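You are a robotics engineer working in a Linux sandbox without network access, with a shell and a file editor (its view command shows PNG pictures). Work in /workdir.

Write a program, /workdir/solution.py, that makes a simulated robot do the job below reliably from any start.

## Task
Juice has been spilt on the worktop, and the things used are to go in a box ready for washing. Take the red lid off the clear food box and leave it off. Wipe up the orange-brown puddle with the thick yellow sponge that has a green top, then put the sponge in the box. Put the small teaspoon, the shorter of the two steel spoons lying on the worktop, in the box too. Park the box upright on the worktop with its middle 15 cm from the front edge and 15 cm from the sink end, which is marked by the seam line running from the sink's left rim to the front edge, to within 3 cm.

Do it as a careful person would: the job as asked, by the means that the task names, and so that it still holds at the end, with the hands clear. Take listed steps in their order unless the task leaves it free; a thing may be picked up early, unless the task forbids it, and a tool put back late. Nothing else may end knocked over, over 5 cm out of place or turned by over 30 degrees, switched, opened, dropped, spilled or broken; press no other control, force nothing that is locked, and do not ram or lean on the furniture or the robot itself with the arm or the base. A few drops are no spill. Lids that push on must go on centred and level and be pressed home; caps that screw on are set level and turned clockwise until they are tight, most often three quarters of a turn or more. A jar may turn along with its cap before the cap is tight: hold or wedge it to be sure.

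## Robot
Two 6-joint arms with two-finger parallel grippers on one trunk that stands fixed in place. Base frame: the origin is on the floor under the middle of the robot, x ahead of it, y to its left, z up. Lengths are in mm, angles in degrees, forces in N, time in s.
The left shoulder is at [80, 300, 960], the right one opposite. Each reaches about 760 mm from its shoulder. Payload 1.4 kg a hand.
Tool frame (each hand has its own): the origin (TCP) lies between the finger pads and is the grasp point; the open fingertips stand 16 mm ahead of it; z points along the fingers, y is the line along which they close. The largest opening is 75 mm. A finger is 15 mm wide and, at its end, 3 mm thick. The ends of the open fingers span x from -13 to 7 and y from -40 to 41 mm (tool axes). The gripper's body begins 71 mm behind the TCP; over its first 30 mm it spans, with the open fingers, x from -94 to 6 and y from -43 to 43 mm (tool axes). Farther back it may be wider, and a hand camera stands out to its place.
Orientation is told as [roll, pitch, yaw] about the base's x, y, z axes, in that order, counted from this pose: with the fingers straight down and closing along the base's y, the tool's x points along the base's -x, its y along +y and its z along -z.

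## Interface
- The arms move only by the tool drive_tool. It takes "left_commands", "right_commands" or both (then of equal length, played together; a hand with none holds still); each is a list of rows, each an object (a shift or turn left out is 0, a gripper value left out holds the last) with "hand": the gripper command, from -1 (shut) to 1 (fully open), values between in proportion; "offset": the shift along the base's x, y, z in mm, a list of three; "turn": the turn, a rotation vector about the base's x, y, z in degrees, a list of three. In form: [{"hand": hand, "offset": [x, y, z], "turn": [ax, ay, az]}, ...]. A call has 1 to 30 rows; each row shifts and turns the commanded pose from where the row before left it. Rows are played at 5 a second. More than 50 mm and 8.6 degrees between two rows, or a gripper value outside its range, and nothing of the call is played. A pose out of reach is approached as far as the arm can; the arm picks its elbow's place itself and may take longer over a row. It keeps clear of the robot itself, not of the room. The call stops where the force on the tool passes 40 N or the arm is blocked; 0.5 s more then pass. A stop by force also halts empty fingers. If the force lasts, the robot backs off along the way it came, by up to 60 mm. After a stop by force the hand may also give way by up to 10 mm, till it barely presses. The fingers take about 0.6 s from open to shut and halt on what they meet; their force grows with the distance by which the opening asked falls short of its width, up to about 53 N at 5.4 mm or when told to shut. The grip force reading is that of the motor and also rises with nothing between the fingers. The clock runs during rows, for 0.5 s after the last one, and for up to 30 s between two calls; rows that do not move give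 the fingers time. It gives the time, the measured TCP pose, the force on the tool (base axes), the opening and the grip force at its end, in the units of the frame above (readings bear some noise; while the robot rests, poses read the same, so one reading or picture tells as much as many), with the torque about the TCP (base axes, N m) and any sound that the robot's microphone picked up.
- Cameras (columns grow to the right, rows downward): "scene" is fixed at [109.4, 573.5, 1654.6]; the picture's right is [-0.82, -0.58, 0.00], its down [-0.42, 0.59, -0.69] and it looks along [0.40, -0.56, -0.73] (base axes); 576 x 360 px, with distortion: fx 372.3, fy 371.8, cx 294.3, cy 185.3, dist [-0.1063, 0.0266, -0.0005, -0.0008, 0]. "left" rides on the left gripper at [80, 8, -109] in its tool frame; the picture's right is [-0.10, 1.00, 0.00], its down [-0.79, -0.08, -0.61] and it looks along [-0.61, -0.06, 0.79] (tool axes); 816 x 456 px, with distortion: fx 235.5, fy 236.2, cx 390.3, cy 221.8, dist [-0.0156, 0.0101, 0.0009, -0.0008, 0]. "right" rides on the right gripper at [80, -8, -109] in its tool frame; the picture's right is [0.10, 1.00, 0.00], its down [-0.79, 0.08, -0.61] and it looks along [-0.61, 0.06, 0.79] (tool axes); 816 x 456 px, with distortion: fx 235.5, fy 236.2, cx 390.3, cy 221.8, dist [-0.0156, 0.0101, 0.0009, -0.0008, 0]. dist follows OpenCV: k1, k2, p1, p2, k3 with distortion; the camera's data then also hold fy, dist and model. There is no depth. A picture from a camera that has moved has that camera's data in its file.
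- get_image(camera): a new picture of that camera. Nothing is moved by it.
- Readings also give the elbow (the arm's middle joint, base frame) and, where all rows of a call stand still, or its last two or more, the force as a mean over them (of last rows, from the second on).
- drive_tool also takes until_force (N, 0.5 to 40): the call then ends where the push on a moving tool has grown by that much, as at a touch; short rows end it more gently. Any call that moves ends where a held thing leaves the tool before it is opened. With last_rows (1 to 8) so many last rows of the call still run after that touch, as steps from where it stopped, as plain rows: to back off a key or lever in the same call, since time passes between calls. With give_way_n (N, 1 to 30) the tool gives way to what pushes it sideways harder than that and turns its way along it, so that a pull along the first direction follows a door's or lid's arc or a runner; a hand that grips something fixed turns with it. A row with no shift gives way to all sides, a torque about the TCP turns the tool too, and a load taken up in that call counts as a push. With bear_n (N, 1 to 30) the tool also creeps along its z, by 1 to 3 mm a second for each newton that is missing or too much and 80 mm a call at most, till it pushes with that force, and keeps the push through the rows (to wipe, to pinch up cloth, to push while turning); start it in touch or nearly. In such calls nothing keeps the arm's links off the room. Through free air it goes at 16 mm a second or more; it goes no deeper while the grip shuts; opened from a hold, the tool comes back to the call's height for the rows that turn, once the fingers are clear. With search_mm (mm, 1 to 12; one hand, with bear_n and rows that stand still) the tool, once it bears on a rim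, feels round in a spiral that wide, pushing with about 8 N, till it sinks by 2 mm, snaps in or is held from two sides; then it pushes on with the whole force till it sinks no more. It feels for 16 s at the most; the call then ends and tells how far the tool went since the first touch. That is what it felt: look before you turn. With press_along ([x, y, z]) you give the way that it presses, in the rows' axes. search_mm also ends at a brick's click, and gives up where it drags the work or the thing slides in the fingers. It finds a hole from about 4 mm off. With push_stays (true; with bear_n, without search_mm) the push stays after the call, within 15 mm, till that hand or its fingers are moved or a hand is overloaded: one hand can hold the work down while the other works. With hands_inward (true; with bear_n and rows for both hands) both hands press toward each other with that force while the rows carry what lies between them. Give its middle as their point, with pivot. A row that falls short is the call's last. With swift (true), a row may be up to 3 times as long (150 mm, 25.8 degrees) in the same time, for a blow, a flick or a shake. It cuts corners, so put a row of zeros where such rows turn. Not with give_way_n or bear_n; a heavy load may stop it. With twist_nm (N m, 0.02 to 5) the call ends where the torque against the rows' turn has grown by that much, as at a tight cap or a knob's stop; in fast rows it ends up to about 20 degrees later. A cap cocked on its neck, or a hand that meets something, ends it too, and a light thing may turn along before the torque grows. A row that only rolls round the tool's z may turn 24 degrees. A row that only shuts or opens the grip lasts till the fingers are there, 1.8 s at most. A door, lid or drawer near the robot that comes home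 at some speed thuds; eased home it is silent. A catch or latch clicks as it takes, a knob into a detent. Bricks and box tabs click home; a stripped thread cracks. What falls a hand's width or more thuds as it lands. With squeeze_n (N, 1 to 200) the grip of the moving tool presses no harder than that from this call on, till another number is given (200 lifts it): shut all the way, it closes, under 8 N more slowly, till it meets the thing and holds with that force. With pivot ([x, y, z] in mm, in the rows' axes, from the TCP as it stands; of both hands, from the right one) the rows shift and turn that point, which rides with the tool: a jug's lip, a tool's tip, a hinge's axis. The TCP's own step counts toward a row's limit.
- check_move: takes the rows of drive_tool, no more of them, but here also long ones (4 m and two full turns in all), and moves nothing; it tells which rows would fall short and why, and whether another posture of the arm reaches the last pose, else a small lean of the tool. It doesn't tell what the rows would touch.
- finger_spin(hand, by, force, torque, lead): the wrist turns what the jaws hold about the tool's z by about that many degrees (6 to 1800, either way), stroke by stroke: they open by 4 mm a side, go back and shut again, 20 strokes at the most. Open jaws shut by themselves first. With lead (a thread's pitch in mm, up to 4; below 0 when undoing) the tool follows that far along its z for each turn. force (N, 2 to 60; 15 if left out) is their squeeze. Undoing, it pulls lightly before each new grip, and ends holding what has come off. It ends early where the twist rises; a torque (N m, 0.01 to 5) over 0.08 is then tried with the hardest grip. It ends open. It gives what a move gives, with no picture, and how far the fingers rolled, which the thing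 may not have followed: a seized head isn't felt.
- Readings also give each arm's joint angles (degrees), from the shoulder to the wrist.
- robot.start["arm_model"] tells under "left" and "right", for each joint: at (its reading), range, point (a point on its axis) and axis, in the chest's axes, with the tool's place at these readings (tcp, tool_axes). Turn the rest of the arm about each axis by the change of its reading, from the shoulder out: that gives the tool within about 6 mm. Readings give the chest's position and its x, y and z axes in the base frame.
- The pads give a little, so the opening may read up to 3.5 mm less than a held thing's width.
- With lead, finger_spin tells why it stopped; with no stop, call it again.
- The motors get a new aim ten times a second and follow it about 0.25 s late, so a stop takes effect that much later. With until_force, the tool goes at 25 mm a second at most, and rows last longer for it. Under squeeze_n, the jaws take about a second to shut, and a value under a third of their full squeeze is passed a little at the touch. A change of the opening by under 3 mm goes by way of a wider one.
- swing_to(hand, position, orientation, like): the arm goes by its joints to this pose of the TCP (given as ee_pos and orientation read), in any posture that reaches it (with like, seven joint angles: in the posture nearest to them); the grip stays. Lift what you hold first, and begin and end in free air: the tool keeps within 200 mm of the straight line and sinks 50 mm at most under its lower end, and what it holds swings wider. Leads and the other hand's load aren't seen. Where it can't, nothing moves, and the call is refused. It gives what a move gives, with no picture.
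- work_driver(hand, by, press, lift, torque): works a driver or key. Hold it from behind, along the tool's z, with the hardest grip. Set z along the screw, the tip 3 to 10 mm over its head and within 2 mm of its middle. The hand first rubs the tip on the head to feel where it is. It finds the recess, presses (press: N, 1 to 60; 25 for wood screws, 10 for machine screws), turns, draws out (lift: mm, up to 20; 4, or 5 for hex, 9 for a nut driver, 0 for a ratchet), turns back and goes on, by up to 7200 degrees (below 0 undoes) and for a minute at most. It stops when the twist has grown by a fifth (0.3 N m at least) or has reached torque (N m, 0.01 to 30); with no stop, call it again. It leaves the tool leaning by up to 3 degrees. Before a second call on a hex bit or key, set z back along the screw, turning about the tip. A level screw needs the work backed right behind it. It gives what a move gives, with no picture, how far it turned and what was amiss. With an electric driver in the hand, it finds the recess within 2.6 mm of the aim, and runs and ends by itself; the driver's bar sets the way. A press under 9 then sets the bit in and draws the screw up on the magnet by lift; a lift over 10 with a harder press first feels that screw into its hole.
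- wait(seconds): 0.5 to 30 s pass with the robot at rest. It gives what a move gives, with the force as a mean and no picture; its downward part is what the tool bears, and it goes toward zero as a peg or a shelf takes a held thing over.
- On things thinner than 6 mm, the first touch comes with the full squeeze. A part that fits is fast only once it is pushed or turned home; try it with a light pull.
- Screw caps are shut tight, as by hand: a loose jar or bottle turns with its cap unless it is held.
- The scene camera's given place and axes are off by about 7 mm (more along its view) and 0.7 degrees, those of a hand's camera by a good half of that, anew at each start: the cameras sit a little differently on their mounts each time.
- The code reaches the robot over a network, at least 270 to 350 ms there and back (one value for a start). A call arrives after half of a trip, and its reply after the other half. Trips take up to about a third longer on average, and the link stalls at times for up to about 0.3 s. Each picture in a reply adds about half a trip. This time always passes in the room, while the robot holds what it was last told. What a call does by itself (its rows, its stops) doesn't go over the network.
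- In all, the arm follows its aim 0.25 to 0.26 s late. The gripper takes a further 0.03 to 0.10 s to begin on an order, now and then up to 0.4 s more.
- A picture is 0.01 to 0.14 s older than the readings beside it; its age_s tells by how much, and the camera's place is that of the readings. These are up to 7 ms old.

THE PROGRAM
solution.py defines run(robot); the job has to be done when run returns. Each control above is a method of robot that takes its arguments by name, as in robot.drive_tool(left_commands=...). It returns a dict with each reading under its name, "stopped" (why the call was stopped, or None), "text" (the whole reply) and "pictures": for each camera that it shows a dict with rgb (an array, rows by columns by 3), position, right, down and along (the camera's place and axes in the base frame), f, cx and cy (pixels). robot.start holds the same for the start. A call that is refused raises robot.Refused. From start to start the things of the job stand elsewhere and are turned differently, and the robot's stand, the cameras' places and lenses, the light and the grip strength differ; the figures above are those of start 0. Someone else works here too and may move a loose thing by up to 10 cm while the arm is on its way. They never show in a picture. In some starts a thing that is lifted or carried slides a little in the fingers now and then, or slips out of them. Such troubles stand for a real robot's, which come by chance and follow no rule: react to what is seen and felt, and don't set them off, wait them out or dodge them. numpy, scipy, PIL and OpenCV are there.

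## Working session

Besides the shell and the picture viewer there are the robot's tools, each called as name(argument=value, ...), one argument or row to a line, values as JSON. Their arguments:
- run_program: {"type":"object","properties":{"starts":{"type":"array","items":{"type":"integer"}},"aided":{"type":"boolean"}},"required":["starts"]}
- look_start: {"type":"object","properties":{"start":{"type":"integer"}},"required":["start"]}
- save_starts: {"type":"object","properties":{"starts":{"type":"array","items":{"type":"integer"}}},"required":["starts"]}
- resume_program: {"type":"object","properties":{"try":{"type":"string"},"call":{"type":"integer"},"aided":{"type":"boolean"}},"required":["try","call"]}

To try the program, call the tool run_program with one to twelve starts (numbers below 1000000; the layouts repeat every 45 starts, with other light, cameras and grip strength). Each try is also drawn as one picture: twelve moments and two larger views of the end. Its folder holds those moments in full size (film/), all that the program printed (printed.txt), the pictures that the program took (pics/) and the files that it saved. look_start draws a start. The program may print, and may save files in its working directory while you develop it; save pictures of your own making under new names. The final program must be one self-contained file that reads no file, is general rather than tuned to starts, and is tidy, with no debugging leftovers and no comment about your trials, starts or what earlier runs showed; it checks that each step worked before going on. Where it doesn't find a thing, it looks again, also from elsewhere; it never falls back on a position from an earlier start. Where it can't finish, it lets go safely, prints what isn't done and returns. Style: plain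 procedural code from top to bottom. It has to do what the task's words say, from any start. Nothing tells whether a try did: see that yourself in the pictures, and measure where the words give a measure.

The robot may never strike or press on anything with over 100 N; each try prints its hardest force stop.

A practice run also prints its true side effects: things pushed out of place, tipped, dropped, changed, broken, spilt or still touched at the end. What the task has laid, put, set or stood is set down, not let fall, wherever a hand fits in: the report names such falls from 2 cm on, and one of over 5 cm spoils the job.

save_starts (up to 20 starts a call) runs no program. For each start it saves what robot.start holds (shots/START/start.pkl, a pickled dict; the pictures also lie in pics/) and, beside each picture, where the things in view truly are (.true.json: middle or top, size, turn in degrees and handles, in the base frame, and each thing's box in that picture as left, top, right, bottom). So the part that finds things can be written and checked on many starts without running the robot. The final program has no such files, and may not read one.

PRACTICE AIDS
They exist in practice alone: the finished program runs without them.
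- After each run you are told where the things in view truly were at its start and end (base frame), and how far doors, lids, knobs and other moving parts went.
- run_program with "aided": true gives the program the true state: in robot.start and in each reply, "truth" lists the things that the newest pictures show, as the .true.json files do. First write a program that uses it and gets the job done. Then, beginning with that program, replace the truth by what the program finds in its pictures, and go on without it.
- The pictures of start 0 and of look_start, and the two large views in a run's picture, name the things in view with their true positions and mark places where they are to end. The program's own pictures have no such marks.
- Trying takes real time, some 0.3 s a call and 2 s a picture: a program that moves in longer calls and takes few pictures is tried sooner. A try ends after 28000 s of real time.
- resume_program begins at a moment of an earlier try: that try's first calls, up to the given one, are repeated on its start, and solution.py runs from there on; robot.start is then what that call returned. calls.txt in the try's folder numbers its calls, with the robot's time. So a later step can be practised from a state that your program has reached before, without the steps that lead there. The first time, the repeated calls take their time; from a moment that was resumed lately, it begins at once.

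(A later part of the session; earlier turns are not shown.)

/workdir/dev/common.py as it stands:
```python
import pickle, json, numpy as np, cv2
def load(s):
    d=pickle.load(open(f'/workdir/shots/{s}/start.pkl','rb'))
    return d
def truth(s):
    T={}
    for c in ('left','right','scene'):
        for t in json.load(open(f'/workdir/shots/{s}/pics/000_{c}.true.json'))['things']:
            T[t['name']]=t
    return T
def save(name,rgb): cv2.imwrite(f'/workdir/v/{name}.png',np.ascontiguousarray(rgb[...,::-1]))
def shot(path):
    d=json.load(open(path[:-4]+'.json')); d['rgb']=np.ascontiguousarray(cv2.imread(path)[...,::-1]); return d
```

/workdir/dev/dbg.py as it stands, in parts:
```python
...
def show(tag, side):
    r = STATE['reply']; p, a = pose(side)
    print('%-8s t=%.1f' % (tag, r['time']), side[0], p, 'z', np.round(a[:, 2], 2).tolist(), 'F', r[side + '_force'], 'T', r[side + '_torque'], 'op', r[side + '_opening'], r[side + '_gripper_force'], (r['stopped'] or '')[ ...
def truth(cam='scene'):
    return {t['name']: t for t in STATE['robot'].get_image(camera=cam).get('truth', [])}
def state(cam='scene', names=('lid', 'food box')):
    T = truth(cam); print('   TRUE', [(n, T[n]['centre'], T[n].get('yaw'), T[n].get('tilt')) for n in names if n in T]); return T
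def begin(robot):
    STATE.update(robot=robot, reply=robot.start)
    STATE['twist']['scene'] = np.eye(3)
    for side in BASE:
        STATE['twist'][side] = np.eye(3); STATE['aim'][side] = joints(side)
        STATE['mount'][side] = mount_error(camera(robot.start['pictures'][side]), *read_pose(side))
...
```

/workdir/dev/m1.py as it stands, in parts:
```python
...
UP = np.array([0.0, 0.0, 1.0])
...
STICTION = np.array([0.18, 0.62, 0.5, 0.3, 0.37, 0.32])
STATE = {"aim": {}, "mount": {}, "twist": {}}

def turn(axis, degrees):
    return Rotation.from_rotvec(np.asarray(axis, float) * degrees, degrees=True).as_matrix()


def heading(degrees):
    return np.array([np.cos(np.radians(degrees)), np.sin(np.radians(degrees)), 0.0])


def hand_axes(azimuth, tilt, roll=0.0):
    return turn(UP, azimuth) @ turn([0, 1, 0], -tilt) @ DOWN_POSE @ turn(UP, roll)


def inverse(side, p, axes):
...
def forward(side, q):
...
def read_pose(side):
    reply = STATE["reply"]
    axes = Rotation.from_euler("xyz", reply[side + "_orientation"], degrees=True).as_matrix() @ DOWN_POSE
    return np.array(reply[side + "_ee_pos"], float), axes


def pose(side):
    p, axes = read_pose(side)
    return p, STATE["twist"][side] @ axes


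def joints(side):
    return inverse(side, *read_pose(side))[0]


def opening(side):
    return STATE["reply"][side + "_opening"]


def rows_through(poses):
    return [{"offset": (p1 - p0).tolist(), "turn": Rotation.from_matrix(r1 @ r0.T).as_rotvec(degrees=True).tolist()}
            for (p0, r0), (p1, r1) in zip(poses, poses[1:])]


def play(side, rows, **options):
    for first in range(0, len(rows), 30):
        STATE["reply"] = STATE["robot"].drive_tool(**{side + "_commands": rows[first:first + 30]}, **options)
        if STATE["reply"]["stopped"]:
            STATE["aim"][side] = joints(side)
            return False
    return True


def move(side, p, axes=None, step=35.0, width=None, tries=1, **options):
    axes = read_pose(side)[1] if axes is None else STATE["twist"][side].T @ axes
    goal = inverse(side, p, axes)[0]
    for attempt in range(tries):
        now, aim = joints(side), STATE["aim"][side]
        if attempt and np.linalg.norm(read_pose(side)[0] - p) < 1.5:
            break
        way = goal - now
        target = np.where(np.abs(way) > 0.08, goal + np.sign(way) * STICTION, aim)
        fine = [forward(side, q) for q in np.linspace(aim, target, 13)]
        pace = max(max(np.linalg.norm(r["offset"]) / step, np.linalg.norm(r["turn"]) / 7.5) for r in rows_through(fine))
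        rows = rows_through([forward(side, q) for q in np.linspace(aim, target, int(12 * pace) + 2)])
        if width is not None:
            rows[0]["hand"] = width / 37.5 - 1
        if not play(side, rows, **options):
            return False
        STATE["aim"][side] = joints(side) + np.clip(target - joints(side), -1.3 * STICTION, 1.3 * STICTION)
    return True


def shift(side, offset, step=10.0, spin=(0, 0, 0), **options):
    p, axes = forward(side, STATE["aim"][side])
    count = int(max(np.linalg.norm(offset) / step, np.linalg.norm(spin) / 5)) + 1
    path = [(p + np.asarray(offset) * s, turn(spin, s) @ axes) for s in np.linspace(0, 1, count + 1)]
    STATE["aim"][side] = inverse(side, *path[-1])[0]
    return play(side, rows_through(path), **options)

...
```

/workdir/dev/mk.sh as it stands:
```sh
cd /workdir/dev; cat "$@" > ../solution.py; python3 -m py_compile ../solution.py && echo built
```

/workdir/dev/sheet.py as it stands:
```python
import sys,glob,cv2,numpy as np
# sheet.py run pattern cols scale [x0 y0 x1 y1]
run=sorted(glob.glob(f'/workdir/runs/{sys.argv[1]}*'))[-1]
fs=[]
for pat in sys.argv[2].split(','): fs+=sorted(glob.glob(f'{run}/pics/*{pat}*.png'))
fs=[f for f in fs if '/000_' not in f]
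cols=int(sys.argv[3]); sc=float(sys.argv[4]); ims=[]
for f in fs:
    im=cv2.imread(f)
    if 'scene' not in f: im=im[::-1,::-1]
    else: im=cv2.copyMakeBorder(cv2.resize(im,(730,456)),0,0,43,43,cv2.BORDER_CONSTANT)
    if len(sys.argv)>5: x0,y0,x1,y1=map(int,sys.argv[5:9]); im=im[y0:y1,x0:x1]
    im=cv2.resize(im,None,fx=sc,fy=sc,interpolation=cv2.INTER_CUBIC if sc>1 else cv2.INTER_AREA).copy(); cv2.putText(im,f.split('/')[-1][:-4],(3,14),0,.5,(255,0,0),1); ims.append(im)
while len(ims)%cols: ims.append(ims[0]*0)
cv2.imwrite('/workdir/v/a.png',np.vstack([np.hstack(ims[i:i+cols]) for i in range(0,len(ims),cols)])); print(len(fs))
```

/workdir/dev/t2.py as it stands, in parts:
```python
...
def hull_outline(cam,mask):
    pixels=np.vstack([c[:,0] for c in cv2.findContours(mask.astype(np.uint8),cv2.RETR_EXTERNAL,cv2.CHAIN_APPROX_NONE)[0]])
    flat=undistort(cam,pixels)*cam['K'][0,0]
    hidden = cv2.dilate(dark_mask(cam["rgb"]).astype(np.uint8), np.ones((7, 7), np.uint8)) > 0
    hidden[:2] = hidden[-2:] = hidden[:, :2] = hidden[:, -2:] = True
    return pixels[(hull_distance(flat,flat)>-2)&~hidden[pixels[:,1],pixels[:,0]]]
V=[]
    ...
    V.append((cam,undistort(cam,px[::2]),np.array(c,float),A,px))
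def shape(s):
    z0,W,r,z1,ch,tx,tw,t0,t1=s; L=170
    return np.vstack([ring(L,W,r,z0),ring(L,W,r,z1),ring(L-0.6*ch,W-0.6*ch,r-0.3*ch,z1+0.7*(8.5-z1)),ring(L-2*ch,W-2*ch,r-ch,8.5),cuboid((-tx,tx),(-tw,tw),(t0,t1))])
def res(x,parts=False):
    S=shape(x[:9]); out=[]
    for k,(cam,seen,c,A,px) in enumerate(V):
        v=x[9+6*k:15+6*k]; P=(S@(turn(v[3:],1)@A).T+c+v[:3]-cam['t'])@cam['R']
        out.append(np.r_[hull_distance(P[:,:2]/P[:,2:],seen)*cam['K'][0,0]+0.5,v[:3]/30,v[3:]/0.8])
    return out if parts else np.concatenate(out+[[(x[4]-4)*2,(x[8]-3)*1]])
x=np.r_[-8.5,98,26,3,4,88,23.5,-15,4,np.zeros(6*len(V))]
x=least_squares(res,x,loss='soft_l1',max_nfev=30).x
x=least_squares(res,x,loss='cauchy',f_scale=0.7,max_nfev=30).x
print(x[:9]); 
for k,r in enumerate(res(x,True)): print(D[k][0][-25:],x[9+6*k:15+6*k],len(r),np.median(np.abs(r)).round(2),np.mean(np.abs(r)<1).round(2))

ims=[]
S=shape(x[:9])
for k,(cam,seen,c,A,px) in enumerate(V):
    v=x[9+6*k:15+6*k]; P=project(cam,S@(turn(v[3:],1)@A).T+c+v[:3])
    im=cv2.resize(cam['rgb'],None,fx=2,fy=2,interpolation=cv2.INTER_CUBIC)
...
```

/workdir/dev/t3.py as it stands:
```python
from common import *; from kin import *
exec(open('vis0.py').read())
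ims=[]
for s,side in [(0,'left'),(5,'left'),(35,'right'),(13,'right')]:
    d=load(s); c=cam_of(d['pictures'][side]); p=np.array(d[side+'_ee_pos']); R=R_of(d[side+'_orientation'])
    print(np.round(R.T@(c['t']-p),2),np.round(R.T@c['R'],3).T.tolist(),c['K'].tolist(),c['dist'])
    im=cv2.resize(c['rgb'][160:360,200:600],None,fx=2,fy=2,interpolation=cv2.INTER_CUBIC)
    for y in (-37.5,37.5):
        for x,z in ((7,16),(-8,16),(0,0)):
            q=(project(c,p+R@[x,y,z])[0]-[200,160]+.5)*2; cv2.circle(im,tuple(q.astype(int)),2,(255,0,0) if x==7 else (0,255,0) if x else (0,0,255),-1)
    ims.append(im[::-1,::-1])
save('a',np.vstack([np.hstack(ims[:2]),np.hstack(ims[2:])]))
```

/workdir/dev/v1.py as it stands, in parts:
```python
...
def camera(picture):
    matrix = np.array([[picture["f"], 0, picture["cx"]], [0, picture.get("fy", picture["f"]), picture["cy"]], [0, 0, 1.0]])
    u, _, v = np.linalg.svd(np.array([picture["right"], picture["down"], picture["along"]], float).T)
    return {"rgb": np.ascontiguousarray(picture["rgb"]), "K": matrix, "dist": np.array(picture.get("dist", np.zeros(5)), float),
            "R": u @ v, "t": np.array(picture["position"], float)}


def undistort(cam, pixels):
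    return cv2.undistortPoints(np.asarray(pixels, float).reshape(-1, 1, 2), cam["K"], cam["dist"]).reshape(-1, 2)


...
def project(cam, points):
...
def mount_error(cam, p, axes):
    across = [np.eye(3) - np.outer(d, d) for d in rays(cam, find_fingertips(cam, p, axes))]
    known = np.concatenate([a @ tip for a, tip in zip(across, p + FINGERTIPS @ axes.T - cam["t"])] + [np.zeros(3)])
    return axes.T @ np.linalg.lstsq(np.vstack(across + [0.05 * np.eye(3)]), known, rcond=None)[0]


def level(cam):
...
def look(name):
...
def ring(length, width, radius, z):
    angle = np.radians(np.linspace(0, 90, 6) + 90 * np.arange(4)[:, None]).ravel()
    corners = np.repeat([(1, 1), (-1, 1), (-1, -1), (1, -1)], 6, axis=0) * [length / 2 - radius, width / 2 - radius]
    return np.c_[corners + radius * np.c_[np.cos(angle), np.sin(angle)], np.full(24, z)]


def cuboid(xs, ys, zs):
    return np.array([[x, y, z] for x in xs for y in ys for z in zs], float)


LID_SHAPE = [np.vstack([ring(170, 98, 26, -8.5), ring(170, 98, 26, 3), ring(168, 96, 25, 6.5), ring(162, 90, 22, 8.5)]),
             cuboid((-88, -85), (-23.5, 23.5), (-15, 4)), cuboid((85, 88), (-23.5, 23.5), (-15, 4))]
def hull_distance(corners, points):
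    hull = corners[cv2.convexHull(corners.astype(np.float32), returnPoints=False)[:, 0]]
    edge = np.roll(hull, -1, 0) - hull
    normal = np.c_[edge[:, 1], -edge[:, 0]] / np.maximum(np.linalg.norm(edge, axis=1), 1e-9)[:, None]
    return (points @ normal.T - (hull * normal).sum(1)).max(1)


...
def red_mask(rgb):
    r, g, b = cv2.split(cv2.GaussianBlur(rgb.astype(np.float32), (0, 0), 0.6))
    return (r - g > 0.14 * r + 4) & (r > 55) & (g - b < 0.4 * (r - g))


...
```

View /workdir/v/a.png

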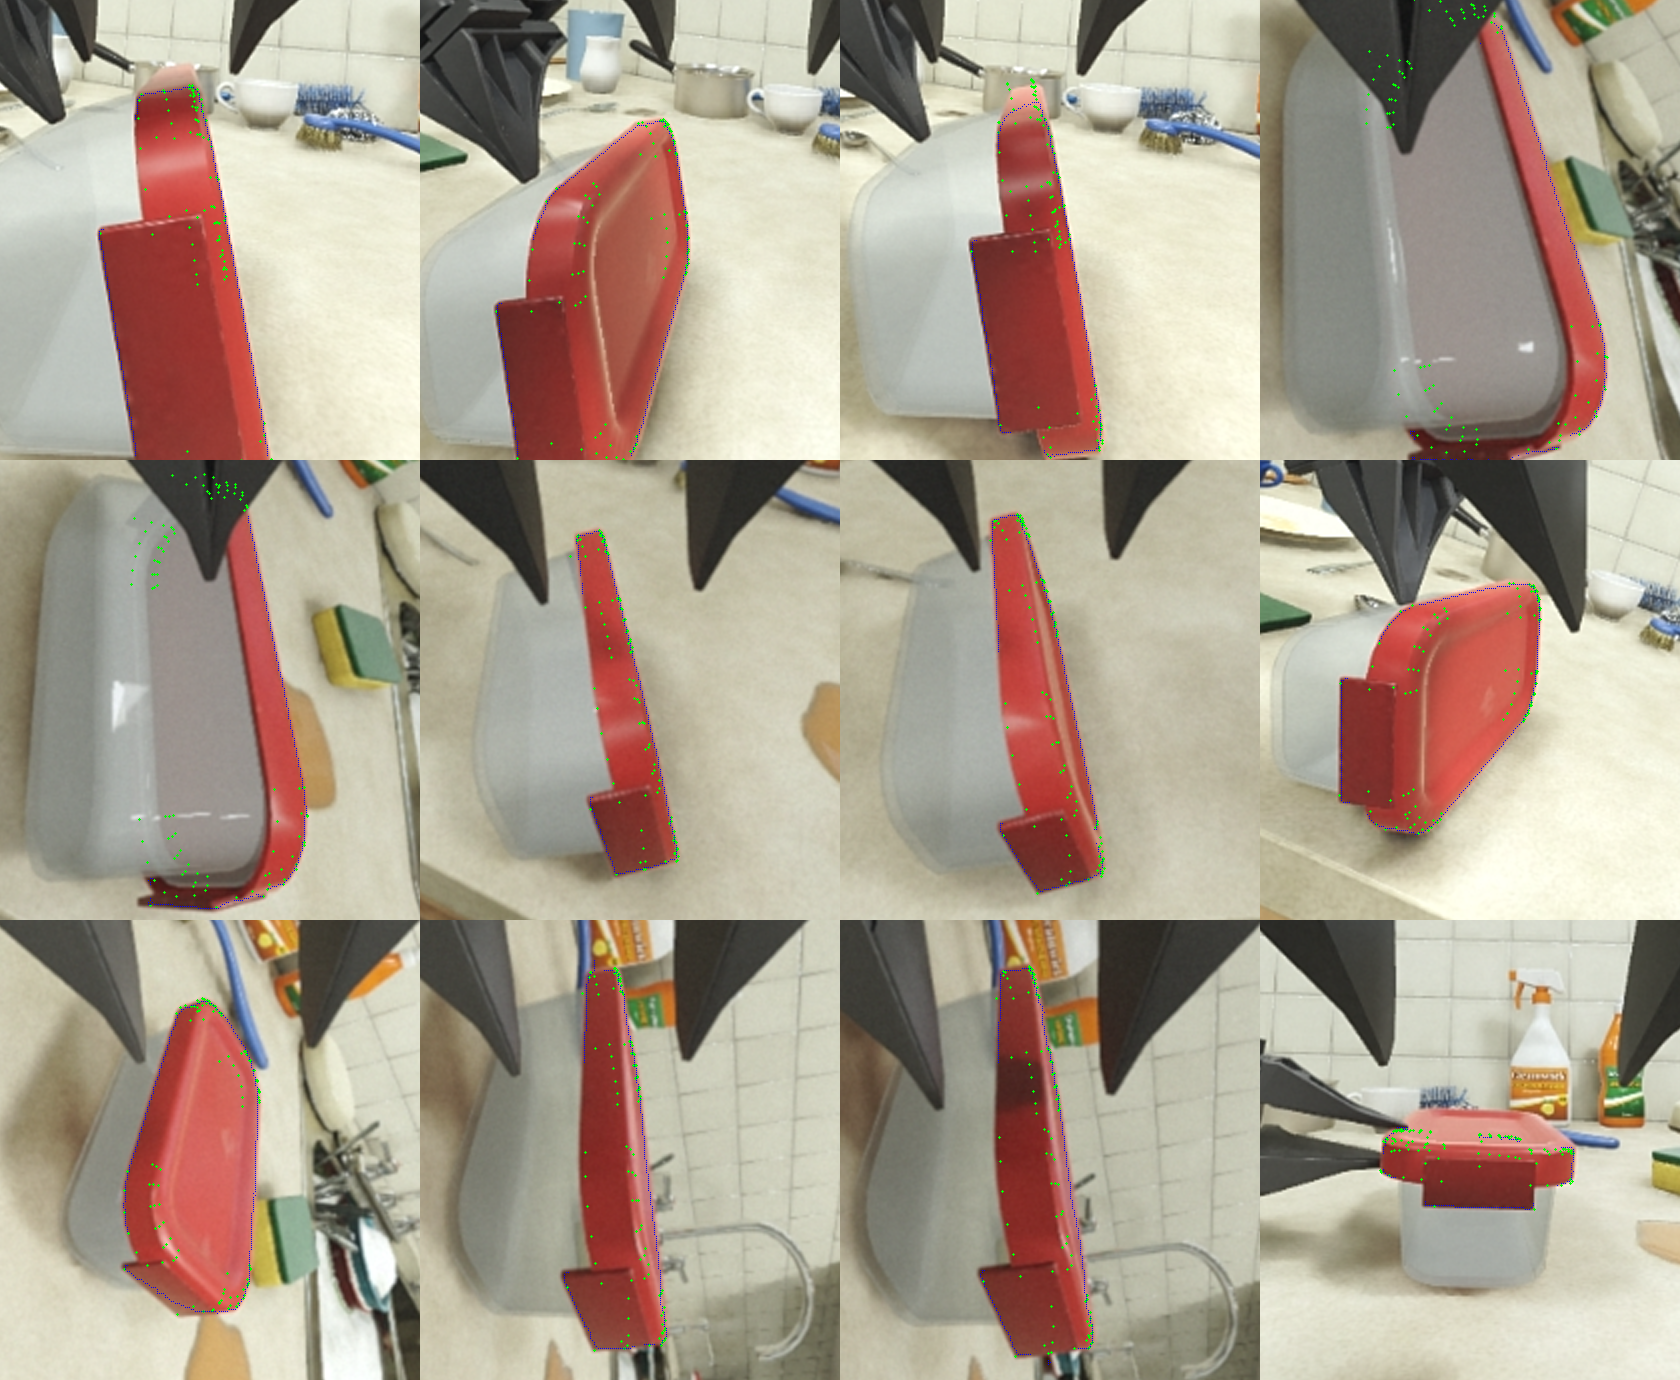

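```bash
cd /workdir/dev; python3 - <<'EOF'
s=open('t2.py').read()
a=s.index("V=[]"); b=s.index("def shape")
s=s[:a]+'''V=[]
for st in range(45):
    for c in ('left','right'):
        D.append(('/workdir/shots/%d/pics/000_%s.png'%(st,c),truth(st)['lid']['centre'],np.eye(3)))
D2=[]
for f,c,A in D:
    cam=camera(shot(f)); tw,d=level(cam); cam['R']=tw@cam['R']
    if 'shots' in f:
        side=f.split('_')[-1][:-4]; S0=load(int(f.split('/')[3])); STATE['reply']=S0; p,ax=read_pose(side)
        if p[2]<1000: continue
        cam['R']=tw.T@cam['R']; mt=mount_error(cam,p,ax); cam['R']=tw@cam['R']; cam['t']=p+tw@(cam['t']+ax@mt-p)
    m=red_mask(cam['rgb'])
    n,l,st,ce=cv2.connectedComponentsWithStats(m.astype(np.uint8)); 
    p=project(cam,[c])[0]; i=1+(st[1:,4]/(30+np.linalg.norm(ce[1:]-p,axis=1))**2).argmax()
    if st[i,4]<500: continue
    px=hull_outline(cam,l==i)
    V.append((cam,undistort(cam,px[::3]),np.array(c,float),A,px)); D2.append((f,))
D=D2; print(len(V))
'''+'''
def shape(s):
    z0,W,r,z1,ch,tx,tw,t0,L,off=s
    return np.vstack([ring(L,W,r,z0),ring(L,W,r,z1),ring(L-0.6*ch,W-0.6*ch,r-0.3*ch,z1+0.7*(8.5-z1)),ring(L-2*ch,W-2*ch,r-ch,8.5),cuboid((-tx,tx),(-tw,tw),(t0,3))])
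def res(x,parts=False):
    S=shape(x[:10]); out=[]
    for k,(cam,seen,c,A,px) in enumerate(V):
        v=x[10+6*k:16+6*k]; P=(S@(turn(v[3:],1)@A).T+c+v[:3]-cam['t'])@cam['R']
        out.append(np.r_[hull_distance(P[:,:2]/P[:,2:],seen)*cam['K'][0,0]+x[9],np.tile(v[:3]/30,10),np.tile(v[3:]/1.5,10)])
    return out if parts else np.concatenate(out+[[(x[4]-4)*2]])
x=np.r_[-7,96,27,5,4,87,22,-16,170,0,np.zeros(6*len(V))]
from scipy.sparse import lil_matrix
r=res(x,True); N=sum(map(len,r))+1; SP=lil_matrix((N,len(x))); SP[:,:10]=1; i=0
for k,q in enumerate(r): SP[i:i+len(q),10+6*k:16+6*k]=1; i+=len(q)
x=least_squares(res,x,loss='soft_l1',max_nfev=40,jac_sparsity=SP).x
x=least_squares(res,x,loss='cauchy',f_scale=0.8,max_nfev=60,jac_sparsity=SP).x
print(x[:10]); 
for k,r in enumerate(res(x,True)): print(D[k][0][-28:],x[10+6*k:16+6*k],len(r)-60,np.mean(np.abs(r[:-60])<1).round(2))
'''
open('t3.py','w').write(s)
EOF
time python3 t3.py
```

```text
Traceback (most recent call last):
  File "/workdir/dev/t3.py", line 18, in <module>
    D.append(('/workdir/shots/%d/pics/000_%s.png'%(st,c),truth(st)['lid']['centre'],np.eye(3)))
                                                         ~~~~~~~~~^^^^^^^
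KeyError: 'lid'

real	0m0.415s
user	0m0.527s
sys	0m0.067s
```

```bash
cd /workdir/dev; sed -i "s/        D.append(('\/workdir\/shots/        if 'lid' in truth(st): D.append(('\/workdir\/shots/" t3.py; time python3 t3.py
```

```text
44
[-11.   99.5  32.8   3.7   3.8  86.9  22.2 -19.3 175.1   1.6]
29_start0/pics/061_right.png [25.2 -7.9 -6.8 -2.3  1.  -1.6] 114 0.88
28_start0/pics/047_right.png [20.4 -4.7 -2.5  0.4 -0.1  0.4] 108 0.96
28_start0/pics/051_right.png [24.2 -6.6 -1.9 -0.  -0.5 -0.2] 118 0.88
028_start0/pics/045_left.png [-1.  -5.5 -3.3  0.  -0.7  0.4] 100 0.91
028_start0/pics/036_left.png [  4.  -11.6  -4.5   0.2  -1.    0. ] 89 0.93
028_start0/pics/033_left.png [-1.5 -3.1  1.6 -0.4 -0.2 -0.3] 93 0.88
027_start0/pics/040_left.png [ 2.8 -3.  -1.1 -0.3 -0.2 -0.3] 104 0.87
27_start0/pics/064_right.png [ 17.9 -17.1   6.2   0.1  -0.    0.1] 98 0.93
014_start0/pics/005_left.png [-4.9 -0.4 -1.2 -0.3 -0.4 -0.1] 114 0.89
014_start0/pics/008_left.png [-9.5 -0.5  1.5  0.2 -0.3 -0. ] 104 0.87
014_start0/pics/012_left.png [-7.8 -4.4 -0.4 -0.1 -0.1 -0.2] 102 0.92
14_start0/pics/022_right.png [ 13.9 -15.5   3.3   0.6  -0.7   0. ] 63 0.89
ir/shots/5/pics/000_left.png [-0.8  5.  -4.   0.4  0.   0.1] 58 0.97
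r/shots/5/pics/000_right.png [-3.3  3.5  4.   0.7 -0.1  0. ] 81 0.96
ir/shots/7/pics/000_left.png [ 0.3 -1.1  0.6 -0.4 -0.1 -0.1] 89 0.97
r/shots/7/pics/000_right.png [-2.1 -7.5  2.8  0.2 -0.   0. ] 91 0.99
ir/shots/9/pics/000_left.png [-0.  -1.7  0.9 -0.1 -0.4 -0. ] 71 0.96
r/shots/9/pics/000_right.png [-1.2 -0.9  4.6  0.3 -0.1  0. ] 84 1.0
r/shots/10/pics/000_left.png [-0.6  0.1  1.9 -0.  -0.   0. ] 20 0.95
/shots/10/pics/000_right.png [-0.3  1.9  1.3  0.3 -0.  -0. ] 89 0.99
r/shots/12/pics/000_left.png [-0.   2.4  0.2  0.3 -0.   0.3] 77 0.9
/shots/12/pics/000_right.png [-3.1  0.7  4.8  0.4 -0.  -0. ] 80 0.99
r/shots/13/pics/000_left.png [-3.3  4.1  3.5  0.  -0.1  0.2] 75 0.96
/shots/13/pics/000_right.png [-2.9  1.2  5.2  0.7 -0.2  0.1] 90 0.99
r/shots/14/pics/000_left.png [-1.  -0.4  2.8 -0.3 -0.2  0.1] 67 0.96
/shots/14/pics/000_right.png [-3.6  2.7  5.4  0.6 -0.1  0.1] 80 0.99
r/shots/15/pics/000_left.png [-0.4  1.   2.2 -0.6  0.2  0. ] 63 0.95
/shots/15/pics/000_right.png [ 1.8  1.8  2.1  0.4 -0.1 -0. ] 105 0.95
r/shots/26/pics/000_left.png [-3.   1.4  1.5 -0.  -0.   0. ] 19 0.95
/shots/26/pics/000_right.png [ -8.4 -12.    7.    0.8  -0.2   0. ] 81 0.98
r/shots/30/pics/000_left.png [ 0.5 -1.3 -0.5 -0.1 -0.   0.1] 51 0.98
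/shots/30/pics/000_right.png [ 2.4  2.6  2.6  0.1 -0.2 -0.1] 92 0.98
r/shots/32/pics/000_left.png [-1.2  1.6  1.   0.  -0.1  0.1] 55 0.96
/shots/32/pics/000_right.png [ 3.5  6.7  3.6  0.2 -0.2  0.1] 88 0.98
r/shots/34/pics/000_left.png [ 1.7  0.3 -3.5  0.1  0.   0.2] 59 0.97
/shots/34/pics/000_right.png [-1.1  6.7  5.8  0.3 -0.1 -0. ] 95 0.98
r/shots/36/pics/000_left.png [ 2.2 -2.  -2.2  0.  -0.   0.1] 33 0.97
/shots/36/pics/000_right.png [-4.6 -6.9  3.7  0.4 -0.1 -0. ] 92 0.99
r/shots/38/pics/000_left.png [-1.4  1.2  2.  -0.  -0.   0.2] 55 0.93
/shots/38/pics/000_right.png [ 3.4  1.5  2.7  0.2 -0.1 -0. ] 88 0.98
r/shots/42/pics/000_left.png [ 0.7 -3.5 -2.8 -0.1  0.   0.1] 39 0.92
/shots/42/pics/000_right.png [ 3.   6.6  2.2  0.  -0.  -0.1] 105 0.99
r/shots/43/pics/000_left.png [-2.1  1.5  3.6 -0.  -0.1  0.1] 59 0.93
/shots/43/pics/000_right.png [ 1.4  6.2  3.6  0.2 -0.3  0. ] 103 0.98
real	0m14.165s
user	0m14.105s
sys	0m0.288s
```

```bash
cd /workdir/dev; sed -i 's/\[\[(x\[4\]-4)\*2\]\]/[[(x[4]-4)*2+0*x[8]]]/; s/    z0,W,r,z1,ch,tx,tw,t0,L,off=s/    z0,W,r,z1,ch,tx,tw,t0,L,off=s; L=171/' t3.py; python3 t3.py | head -18
```

```text
44
[ -9.8  97.8  29.8   3.8   2.7  86.   21.7 -17.9 170.    1. ]
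29_start0/pics/061_right.png [-22.3   7.1  -9.5  -2.1   0.1 -28.1] 114 0.23
28_start0/pics/047_right.png [18.8 -4.9 -2.1  0.4  0.   0.4] 108 0.95
28_start0/pics/051_right.png [22.6 -6.4 -1.8 -0.4 -0.7 -0.2] 118 0.87
028_start0/pics/045_left.png [-2.3 -4.4 -2.8  0.  -0.7  0.2] 100 0.91
028_start0/pics/036_left.png [ 2.4 -9.6 -3.2  0.2 -1.  -0. ] 89 0.93
028_start0/pics/033_left.png [-2.8 -2.8  1.8 -0.6 -0.2 -0.3] 93 0.88
027_start0/pics/040_left.png [ 1.5 -2.3 -0.7 -0.2 -0.2 -0.3] 104 0.87
27_start0/pics/064_right.png [ 16.6 -16.6   6.3   0.   -0.    0.1] 98 0.94
014_start0/pics/005_left.png [-5.9  0.2 -1.7 -0.1 -0.3 -0.2] 114 0.88
014_start0/pics/008_left.png [-10.7   0.1   0.8   0.1  -0.3  -0.1] 104 0.86
014_start0/pics/012_left.png [-9.1 -3.8 -1.1 -0.2 -0.1 -0.2] 102 0.92
14_start0/pics/022_right.png [ 13.1 -15.5   2.5   0.5  -0.6   0. ] 63 0.89
ir/shots/5/pics/000_left.png [-1.3  5.2 -4.7  0.4  0.1  0.1] 58 0.93
r/shots/5/pics/000_right.png [-3.2  4.1  3.   0.6 -0.1  0. ] 81 0.96
ir/shots/7/pics/000_left.png [-0.5 -0.5  0.2 -0.3 -0.1 -0. ] 89 0.96
r/shots/7/pics/000_right.png [-2.6 -8.   2.2  0.1 -0.   0. ] 91 0.99
```

```bash
cd /workdir/dev; python3 - <<'EOF'
s=open('m1.py').read()
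a=s.index("def rows_through")
s=s[:a]+'''def rows_through(poses):
    return [{"offset": (p1 - p0).tolist(), "turn": Rotation.from_matrix(r1 @ r0.T).as_rotvec(degrees=True).tolist()}
            for (p0, r0), (p1, r1) in zip(poses, poses[1:])]


def play(side, rows, **options):
    for first in range(0, len(rows), 30):
        STATE["reply"] = STATE["robot"].drive_tool(**{side + "_commands": rows[first:first + 30]}, **options)
        if STATE["reply"]["stopped"]:
            STATE["aim"][side] = joints(side)
            return False
    return True


def steer(side, targets, step, width=None, **options):
    """Take the motors' aim through the given joint angles."""
    rows = []
    for target in targets:
        aim, STATE["aim"][side] = STATE["aim"][side], target
        fine = rows_through([forward(side, q) for q in np.linspace(aim, target, 13)])
        pace = max(max(np.linalg.norm(r["offset"]) / step, np.linalg.norm(r["turn"]) / min(7.5, step / 2)) for r in fine)
        rows += rows_through([forward(side, q) for q in np.linspace(aim, target, int(12 * pace) + 2)])
    if width is not None:
        rows[0]["hand"] = width / 37.5 - 1
    return play(side, rows, **options)


def solve(side, p, axes):
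    return inverse(side, p, STATE["twist"][side].T @ axes)[0]


def trace(side, poses, step=35.0, **options):
    """Pass through the poses, aiming beyond each by the friction of the joints."""
    last, targets = joints(side), [STATE["aim"][side]]
    for p, axes in poses:
        goal = solve(side, p, axes)
        targets.append(goal + np.where(np.abs(goal - last) > 0.08, np.sign(goal - last) * STICTION, targets[-1] - last))
        last = goal
    return steer(side, targets[1:], step, **options)


def move(side, p, axes=None, step=35.0, tries=1, **options):
    """Go to a pose in free air."""
    axes = pose(side)[1] if axes is None else axes
    for attempt in range(tries):
        if attempt and np.linalg.norm(pose(side)[0] - p) < 1.5:
            break
        if not trace(side, [(p, axes)], step, **options):
            return False
        STATE["aim"][side] = joints(side) + np.clip(STATE["aim"][side] - joints(side), -1.3 * STICTION, 1.3 * STICTION)
    return True


def loaded(side, q, force):
    """The aim at which the soft arm, standing at q, pushes with this force."""
    levers = np.array([forward(side, q + d)[0] - forward(side, q)[0] for d in 0.01 * np.eye(6)]) / np.radians(10)
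    return q + np.degrees(levers @ np.asarray(force, float) / STIFFNESS)


def push(side, q, force, step=15.0):
    return steer(side, [loaded(side, q, force)], step)


def grip(side, width, squeeze=200):
    play(side, [{"hand": width / 37.5 - 1}, {}], squeeze_n=squeeze)
    return opening(side)
'''
s=s.replace("STATE = {","STIFFNESS = np.array([80.0, 80.0, 80.0, 11.0, 11.0, 11.0])\nSTATE = {")
open('m2.py','w').write(s)
s=open('v1.py').read()
a=s.index("LID_SHAPE = [")
s=s[:a]+'''LID = np.vstack([ring(171, 98, 30, -9.5), ring(171, 98, 30, 4), ring(166, 93, 27, 8.5), cuboid((-86, 86), (-22, 22), (-18, 3))])


def hull_distance(corners, points):
    hull = corners[cv2.convexHull(corners.astype(np.float32), returnPoints=False)[:, 0]]
    edge = np.roll(hull, -1, 0) - hull
    normal = np.c_[edge[:, 1], -edge[:, 0]] / np.maximum(np.linalg.norm(edge, axis=1), 1e-9)[:, None]
    return (points @ normal.T - (hull * normal).sum(1)).max(1)


def fit_outline(cam, pixels, shape, centre, axes, give):
    """Shift and turn a convex shape till its outline runs through the pixels; give is the prior's spread."""
    seen = undistort(cam, pixels)

    def misfit(v):
        corners = (shape @ (turn(v[3:], 1) @ axes).T + centre + v[:3] - cam["t"]) @ cam["R"]
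        gaps = hull_distance(corners[:, :2] / np.maximum(corners[:, 2:], 5), seen)
        return np.r_[gaps * cam["K"][0, 0] + 1.0, np.tile(v / give, 20)]

    v = np.zeros(6)
    for loss, scale in (("soft_l1", 3), ("cauchy", 1)):
        found = least_squares(misfit, v, loss=loss, f_scale=scale, x_scale=[1, 1, 1, 0.5, 0.5, 0.5], max_nfev=25)
        v = found.x
    return centre + v[:3], turn(v[3:], 1) @ axes, np.mean(np.abs(found.fun[:len(seen)]) < 1.5)


def red_mask(rgb):
    r, g, b = cv2.split(cv2.GaussianBlur(rgb.astype(np.float32), (0, 0), 0.6))
    return (r - g > 0.14 * r + 4) & (r > 55) & (g - b < 0.4 * (r - g))


def dark_mask(rgb):
    rgb = rgb.astype(int)
    return cv2.erode(((rgb.max(2) < 95) & (rgb.max(2) - rgb.min(2) < 24)).astype(np.uint8), np.ones((3, 3), np.uint8)) > 0


def free_outline(cam, mask):
    """The pixels on a patch's convex outline that neither a gripper nor the picture's border cuts off."""
    pixels = np.vstack([c[:, 0] for c in cv2.findContours(mask.astype(np.uint8), cv2.RETR_EXTERNAL, cv2.CHAIN_APPROX_NONE)[0]])
    flat = undistort(cam, pixels) * cam["K"][0, 0]
    hidden = cv2.dilate(dark_mask(cam["rgb"]).astype(np.uint8), np.ones((7, 7), np.uint8)) > 0
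    hidden[:2] = hidden[-2:] = hidden[:, :2] = hidden[:, -2:] = True
    return pixels[(hull_distance(flat, flat) > -2) & ~hidden[pixels[:, 1], pixels[:, 0]]]


def silhouette(cam, points):
    mask = np.zeros(cam["rgb"].shape[:2], np.uint8)
    cv2.fillConvexPoly(mask, cv2.convexHull(project(cam, points).round().astype(np.int32)), 1)
    return mask > 0


def see_lid(cam, centre, axes, give=(60, 60, 20, 0.7, 0.7, 30)):
    count, labels, stats, _ = cv2.connectedComponentsWithStats(red_mask(cam["rgb"]).astype(np.uint8))
    near = silhouette(cam, (LID * [1.3, 1.5, 2]) @ axes.T + centre)
    keep = [i for i in range(1, count) if stats[i, 4] > 60 and near[labels == i].mean() > 0.4]
    return fit_outline(cam, free_outline(cam, np.isin(labels, keep))[::2], LID, centre, axes, give)


def yaw_of(axes):
    return np.degrees(np.arctan2(axes[1, 0], axes[0, 0]))
'''
open('v2.py','w').write(s)
s=open('dbg.py').read()
s=s[:s.index("def jac")]
open('dbg.py','w').write(s)
EOF
cat > e.py <<'EOF'


def pinch_lid(centre, axes, edge):
    yaw = yaw_of(axes)
    for away, rise, tilt in ((70, 60, 65), (40, 8, 80), (22, 0, 80), (0, 0, 80)):
        yaw = yaw_of(axes)
        hand = hand_axes(yaw - edge * 40, tilt, -90 * edge)
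        p = centre + turn(UP, yaw) @ [-28 - away * 0.5, edge * (51 + away), rise]
        move("left", p, hand, step=35 if away else 8, tries=1 if rise else 2, width=50)
        if away:
            centre, axes, score = see_lid(look("left"), centre, turn(UP, yaw)); print(centre, yaw_of(axes), score, joints('left'))
    state(); grip("left", 0); show('grip', 'left'); state()
    centre, axes, score = see_lid(look("left"), centre, axes, (10, 10, 10, 5, 5, 8)); print(centre, yaw_of(axes), axes[:, 2].round(2), score)
    return centre, axes


def carried(side, centre, axes):
    p, hand = pose(side)
    return axes.T @ (p - centre), axes.T @ hand


def run(robot):
    begin(robot)
    T={t['name']:t for t in robot.start['truth']}
    lid=np.array(T['lid']['centre'],float); home=lid.copy()
    for side,sg in (('left',1),('right',-1)):
        p=pose(side)[0]; move(side,[p[0],p[1],1030],hand_axes(0,25))
    lid,axes=pinch_lid(lid,np.eye(3),1)
    off,rel=carried('left',lid,turn(UP,yaw_of(axes)))
    U=np.array([home[0]-120,home[1],lid[2]])
    trace('left',[(lid+(U-lid)*s+turn(UP,y)@off,turn(UP,y)@rel) for s in (0.25,.5,.75,1) for y in [yaw_of(axes)*(1-s)-30*s]],step=14); show('slid','left'); state()
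    grip('left',45); lid,axes,score=see_lid(look('left'),U,turn(UP,-30)); print(lid,yaw_of(axes),score)
    p,A=pose('left'); move('left',p+axes@[-15,30,0],A); move('left',p+axes@[-30,40,110],hand_axes(-50,60,-60)); state()
    move('left',lid+axes@[-63,-100,120],hand_axes(0,55,60))
    lid,axes=pinch_lid(lid,axes,-1)
    keep('s',lid=lid,axes=axes)
EOF
sh mk.sh m2.py v2.py dbg.py e.py
```

```text
built
```

run_program(
  starts=[0],
  aided=true,
)

```text
start 0: the program ran to its end; ended at 43 s after 35 calls; force stops 0; side effects: food box is still touched; food box/cap is still touched; sponge was laid on the spill, not wiped over it; picture: runs/031_start0/film.png
truly, at the start (base frame, mm): food box middle [620.0, 50.0, 930.0], turned 0.0 degrees; sponge middle [670.0, -160.0, 916.0]; teaspoon middle [616.0, 291.0, 907.0], turned 78.0 degrees; worktop top [760.0, 520.0, 900.0], turned -90.0 degrees; scouring pad middle [530.0, 400.0, 905.0]; top kitchen drawer middle [622.0, 85.0, 777.0], slid to 0.0 (shut 0.0, open 475.0); lid middle [620.0, 50.0, 959.0], turned 0.0 degrees; mug middle [510.0, 684.0, 954.0], turned -90.0 degrees
truly, at the end (base frame, mm): food box middle [510.0, 58.0, 936.0], turned -25.0 degrees; sponge middle [670.0, -160.0, 916.0]; teaspoon middle [616.0, 291.0, 907.0], turned 78.0 degrees; worktop top [760.0, 520.0, 900.0], turned -90.0 degrees; lid middle [513.0, 59.0, 965.0], turned -25.0 degrees; top kitchen drawer middle [622.0, 85.0, 777.0], slid to 0.0 (shut 0.0, open 475.0); second kitchen drawer middle [622.0, 85.0, 634.0], slid to 0.0 (shut 0.0, open 475.0); scouring pad middle [530.0, 400.0, 905.0]; dish brush middle [875.0, 0.0, 920.0], turned 82.0 degrees
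truly, parts that move: top kitchen drawer slides from 0 (shut) to 475 (open) mm: 0 at the start, 0 to 0 on the way, 0 at the end; second kitchen drawer slides from 0 (shut) to 475 (open) mm: 0 at the start, 0 to 0 on the way, 0 at the end
[616.2  47.5 969.2] -1.0911260660908875 0.9710144927536232 [  0.3  19.6 103.1  -1.1 -36.  -70.3]
[610.4  47.1 969.4] -0.023695644365986895 0.9533333333333334 [ -2.7  31.8 114.4 -45.7 -38.5 -81.9]
[611.4  47.1 970.3] -0.8046481135994087 0.9156626506024096 [ -5.4  32.9 115.  -48.5 -35.2 -82.4]
   TRUE [('lid', [620.0, 48.0, 959.0], 1.0, 0), ('food box', [620.0, 48.0, 930.0], 1.0, 0)]
grip     t=17.3 l [587.   97.2 978.5] z [0.75, -0.65, -0.14] F [-1.1, 0.9, 0.5] T [-0.11, -0.13, -0.01] op 16.0 53.6  []
   TRUE [('lid', [624.0, 43.0, 964.0], 1.0, 4), ('food box', [622.0, 45.0, 935.0], 1.0, 4)]
[614.3  34.7 977.6] -4.286615507206246 [ 0. -0.  1.] 0.9440993788819876
slid     t=21.0 l [502.8 117.1 977.4] z [0.41, -0.9, -0.13] F [0.9, -2.1, -3.6] T [-0.21, -0.19, 0.16] op 15.9 53.0  []
   TRUE [('lid', [512.0, 53.0, 965.0], -25.0, 5), ('food box', [511.0, 56.0, 936.0], -25.0, 5)]
[500.6  55.5 966.9] -25.028220920839185 0.9078947368421053
   TRUE [('lid', [510.0, 55.0, 959.0], -25.0, 0), ('food box', [510.0, 55.0, 930.0], -25.0, 0)]
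[507.3  50.  961.4] -24.621536190318434 0.9872611464968153 [-64.8  34.   75.2  44.9  65.7  27. ]
[508.1  53.9 964.2] -24.906438757589804 0.9708029197080292 [-61.3  36.7  97.4  -7.1  72.   52.7]
[509.3  53.9 965.5] -24.855437748279044 0.9714285714285714 [-58.4  35.9 101.6 -14.9  70.   57.5]
   TRUE [('lid', [510.0, 55.0, 959.0], -25.0, 0), ('food box', [510.0, 55.0, 930.0], -25.0, 0)]
grip     t=41.9 l [462.4  18.1 975.9] z [0.95, 0.26, -0.16] F [1.0, -1.6, 0.5] T [0.08, -0.28, -0.08] op 16.1 52.9  []
   TRUE [('lid', [513.0, 59.0, 965.0], -25.0, 5), ('food box', [510.0, 58.0, 936.0], -25.0, 5)]
[513.4  58.2 971.1] -24.002018091456808 [0.1 0.  1. ] 0.9493670886075949
```

```bash
cd /workdir/dev; cat ../runs/031_start0/printed.txt; tail -1 ../runs/031_start0/calls.txt; python3 sheet.py 031 left 3 0.65
```

```text
[616.2  47.5 969.2] -1.0911260660908875 0.9710144927536232 [  0.3  19.6 103.1  -1.1 -36.  -70.3]
[610.4  47.1 969.4] -0.023695644365986895 0.9533333333333334 [ -2.7  31.8 114.4 -45.7 -38.5 -81.9]
[611.4  47.1 970.3] -0.8046481135994087 0.9156626506024096 [ -5.4  32.9 115.  -48.5 -35.2 -82.4]
   TRUE [('lid', [620.0, 48.0, 959.0], 1.0, 0), ('food box', [620.0, 48.0, 930.0], 1.0, 0)]
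grip     t=17.3 l [587.   97.2 978.5] z [0.75, -0.65, -0.14] F [-1.1, 0.9, 0.5] T [-0.11, -0.13, -0.01] op 16.0 53.6  []
   TRUE [('lid', [624.0, 43.0, 964.0], 1.0, 4), ('food box', [622.0, 45.0, 935.0], 1.0, 4)]
[614.3  34.7 977.6] -4.286615507206246 [ 0. -0.  1.] 0.9440993788819876
slid     t=21.0 l [502.8 117.1 977.4] z [0.41, -0.9, -0.13] F [0.9, -2.1, -3.6] T [-0.21, -0.19, 0.16] op 15.9 53.0  []
   TRUE [('lid', [512.0, 53.0, 965.0], -25.0, 5), ('food box', [511.0, 56.0, 936.0], -25.0, 5)]
[500.6  55.5 966.9] -25.028220920839185 0.9078947368421053
   TRUE [('lid', [510.0, 55.0, 959.0], -25.0, 0), ('food box', [510.0, 55.0, 930.0], -25.0, 0)]
[507.3  50.  961.4] -24.621536190318434 0.9872611464968153 [-64.8  34.   75.2  44.9  65.7  27. ]
[508.1  53.9 964.2] -24.906438757589804 0.9708029197080292 [-61.3  36.7  97.4  -7.1  72.   52.7]
[509.3  53.9 965.5] -24.855437748279044 0.9714285714285714 [-58.4  35.9 101.6 -14.9  70.   57.5]
   TRUE [('lid', [510.0, 55.0, 959.0], -25.0, 0), ('food box', [510.0, 55.0, 930.0], -25.0, 0)]
grip     t=41.9 l [462.4  18.1 975.9] z [0.95, 0.26, -0.16] F [1.0, -1.6, 0.5] T [0.08, -0.28, -0.08] op 16.1 52.9  []
   TRUE [('lid', [513.0, 59.0, 965.0], -25.0, 5), ('food box', [510.0, 58.0, 936.0], -25.0, 5)]
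[513.4  58.2 971.1] -24.002018091456808 [0.1 0.  1. ] 0.9493670886075949
35 42.7 s get_image
9
```

View /workdir/v/a.png

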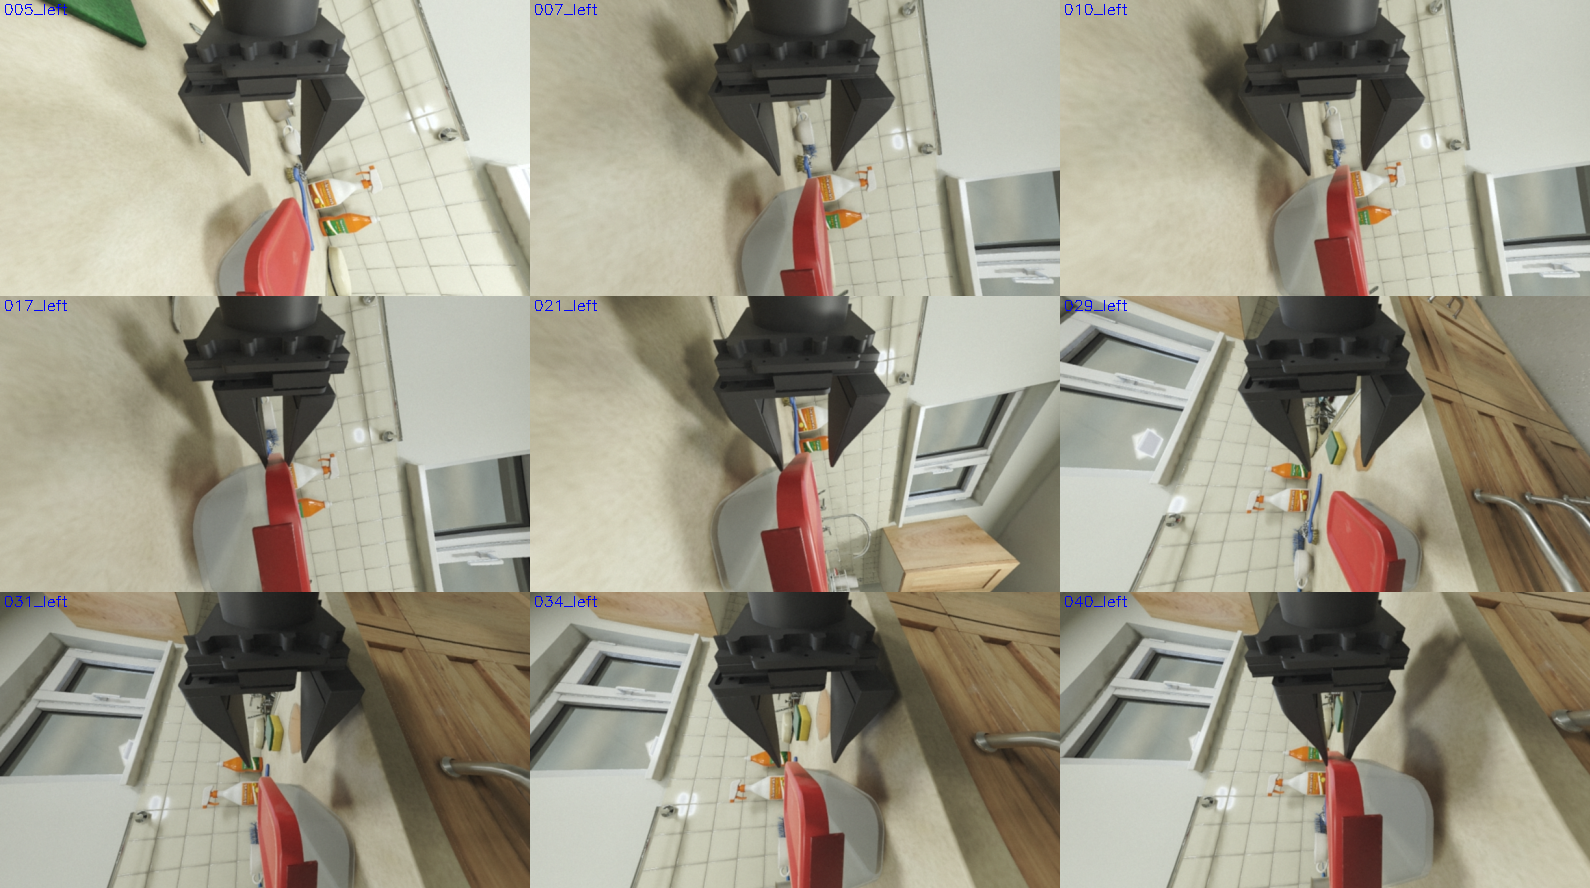

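```bash
cd /workdir/dev; cat > l1.py <<'EOF'


def lid_pinch(edge):
    """Where the left hand holds a long edge of the lid, in the lid's own axes."""
    return np.array([-28.0, edge * 51, 0]), hand_axes(-edge * 37, 84, -90 * edge)


def holding(centre, axes, hold):
    return centre + axes @ hold[0], axes @ hold[1]


def pinch_lid(centre, axes, edge):
    for away, rise, dip in ((70, 60, 19), (40, 8, 0), (22, 0, 0), (0, 0, 0)):
        axes = turn(UP, yaw_of(axes))
        p, hand = holding(centre + axes @ [-away / 2, edge * away, rise], axes, lid_pinch(edge))
        move("left", p, turn(np.cross(UP, hand[:, 2]), dip) @ hand, step=35 if away else 8, tries=1 if rise else 2, width=50)
        if away:
            centre, axes, score = see_lid(look("left"), centre, axes); print(centre, yaw_of(axes), score, joints('left'))
    state(); grip("left", 0); show('grip', 'left'); state()
    return centre, axes


def rolled(centre, yaw, angle, slide):
    """The lid's pose when the box is tipped to its left over its bottom edge, which slides back by a share of the way."""
    upright, axes = turn(UP, yaw), turn(UP, yaw) @ turn([1, 0, 0], -angle)
    way = (upright - axes) @ [0, 36, -59]
    return centre + way * [1 - slide, 1 - slide, 1], axes
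EOF
cat > e.py <<'EOF'


def run(robot):
    begin(robot)
    T={t['name']:t for t in robot.start['truth']}
    lid=np.array(T['lid']['centre'],float); home=lid.copy()
    for side,sg in (('left',1),('right',-1)):
        p=pose(side)[0]; move(side,[p[0],p[1],1030],hand_axes(0,25))
    lid,axes=pinch_lid(lid,np.eye(3),1)
    U=np.array([home[0]-120,home[1],lid[2]])
    trace('left',[holding(lid+(U-lid)*s,turn(UP,yaw_of(axes)*(1-s)-32*s),lid_pinch(1)) for s in (0.25,.5,.75,1)],step=14); show('slid','left'); state()
    grip('left',45); lid,axes=U,turn(UP,-32)
    p,A=pose('left'); move('left',p+axes@[-15,30,0],A); move('left',p+axes@[-30,40,110],hand_axes(-50,60,-60)); state()
    move('left',lid+axes@[-63,-100,120],hand_axes(0,55,60))
    lid,axes=pinch_lid(lid,axes,-1); yaw=yaw_of(axes)
    for angles in ((10,20,30,40),(50,60,68,76)):
        trace('left',[holding(*rolled(lid,yaw,a,0.5),lid_pinch(-1)) for a in angles],step=14); show('rolled','left'); look('left'); state()
    c,B=rolled(lid,yaw,76,0.5)
    move('left',*holding(c,B,lid_pinch(-1))); show('rolled','left'); look('left'); state()
    R=hand_axes(yaw+95,48,90)
    for back,rise in ((50,70),(5,35),(0,14)):
        spot=c+B@[0,-40,-38]-15*R[:,2]
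        move('right',spot-heading(yaw+90)*back+UP*rise,R,width=0,tries=1+(back==0)); show('above','right')
        c,B,score=see_lid(look('right'),c,B,(30,30,20,4,4,6)); print(c,yaw_of(B),B[:,2].round(2),score)
    state()
    keep('s',lid=lid,yaw=yaw,c=c,B=B,R=R)
EOF
sh mk.sh m2.py v2.py l1.py dbg.py e.py
```

```text
built
```

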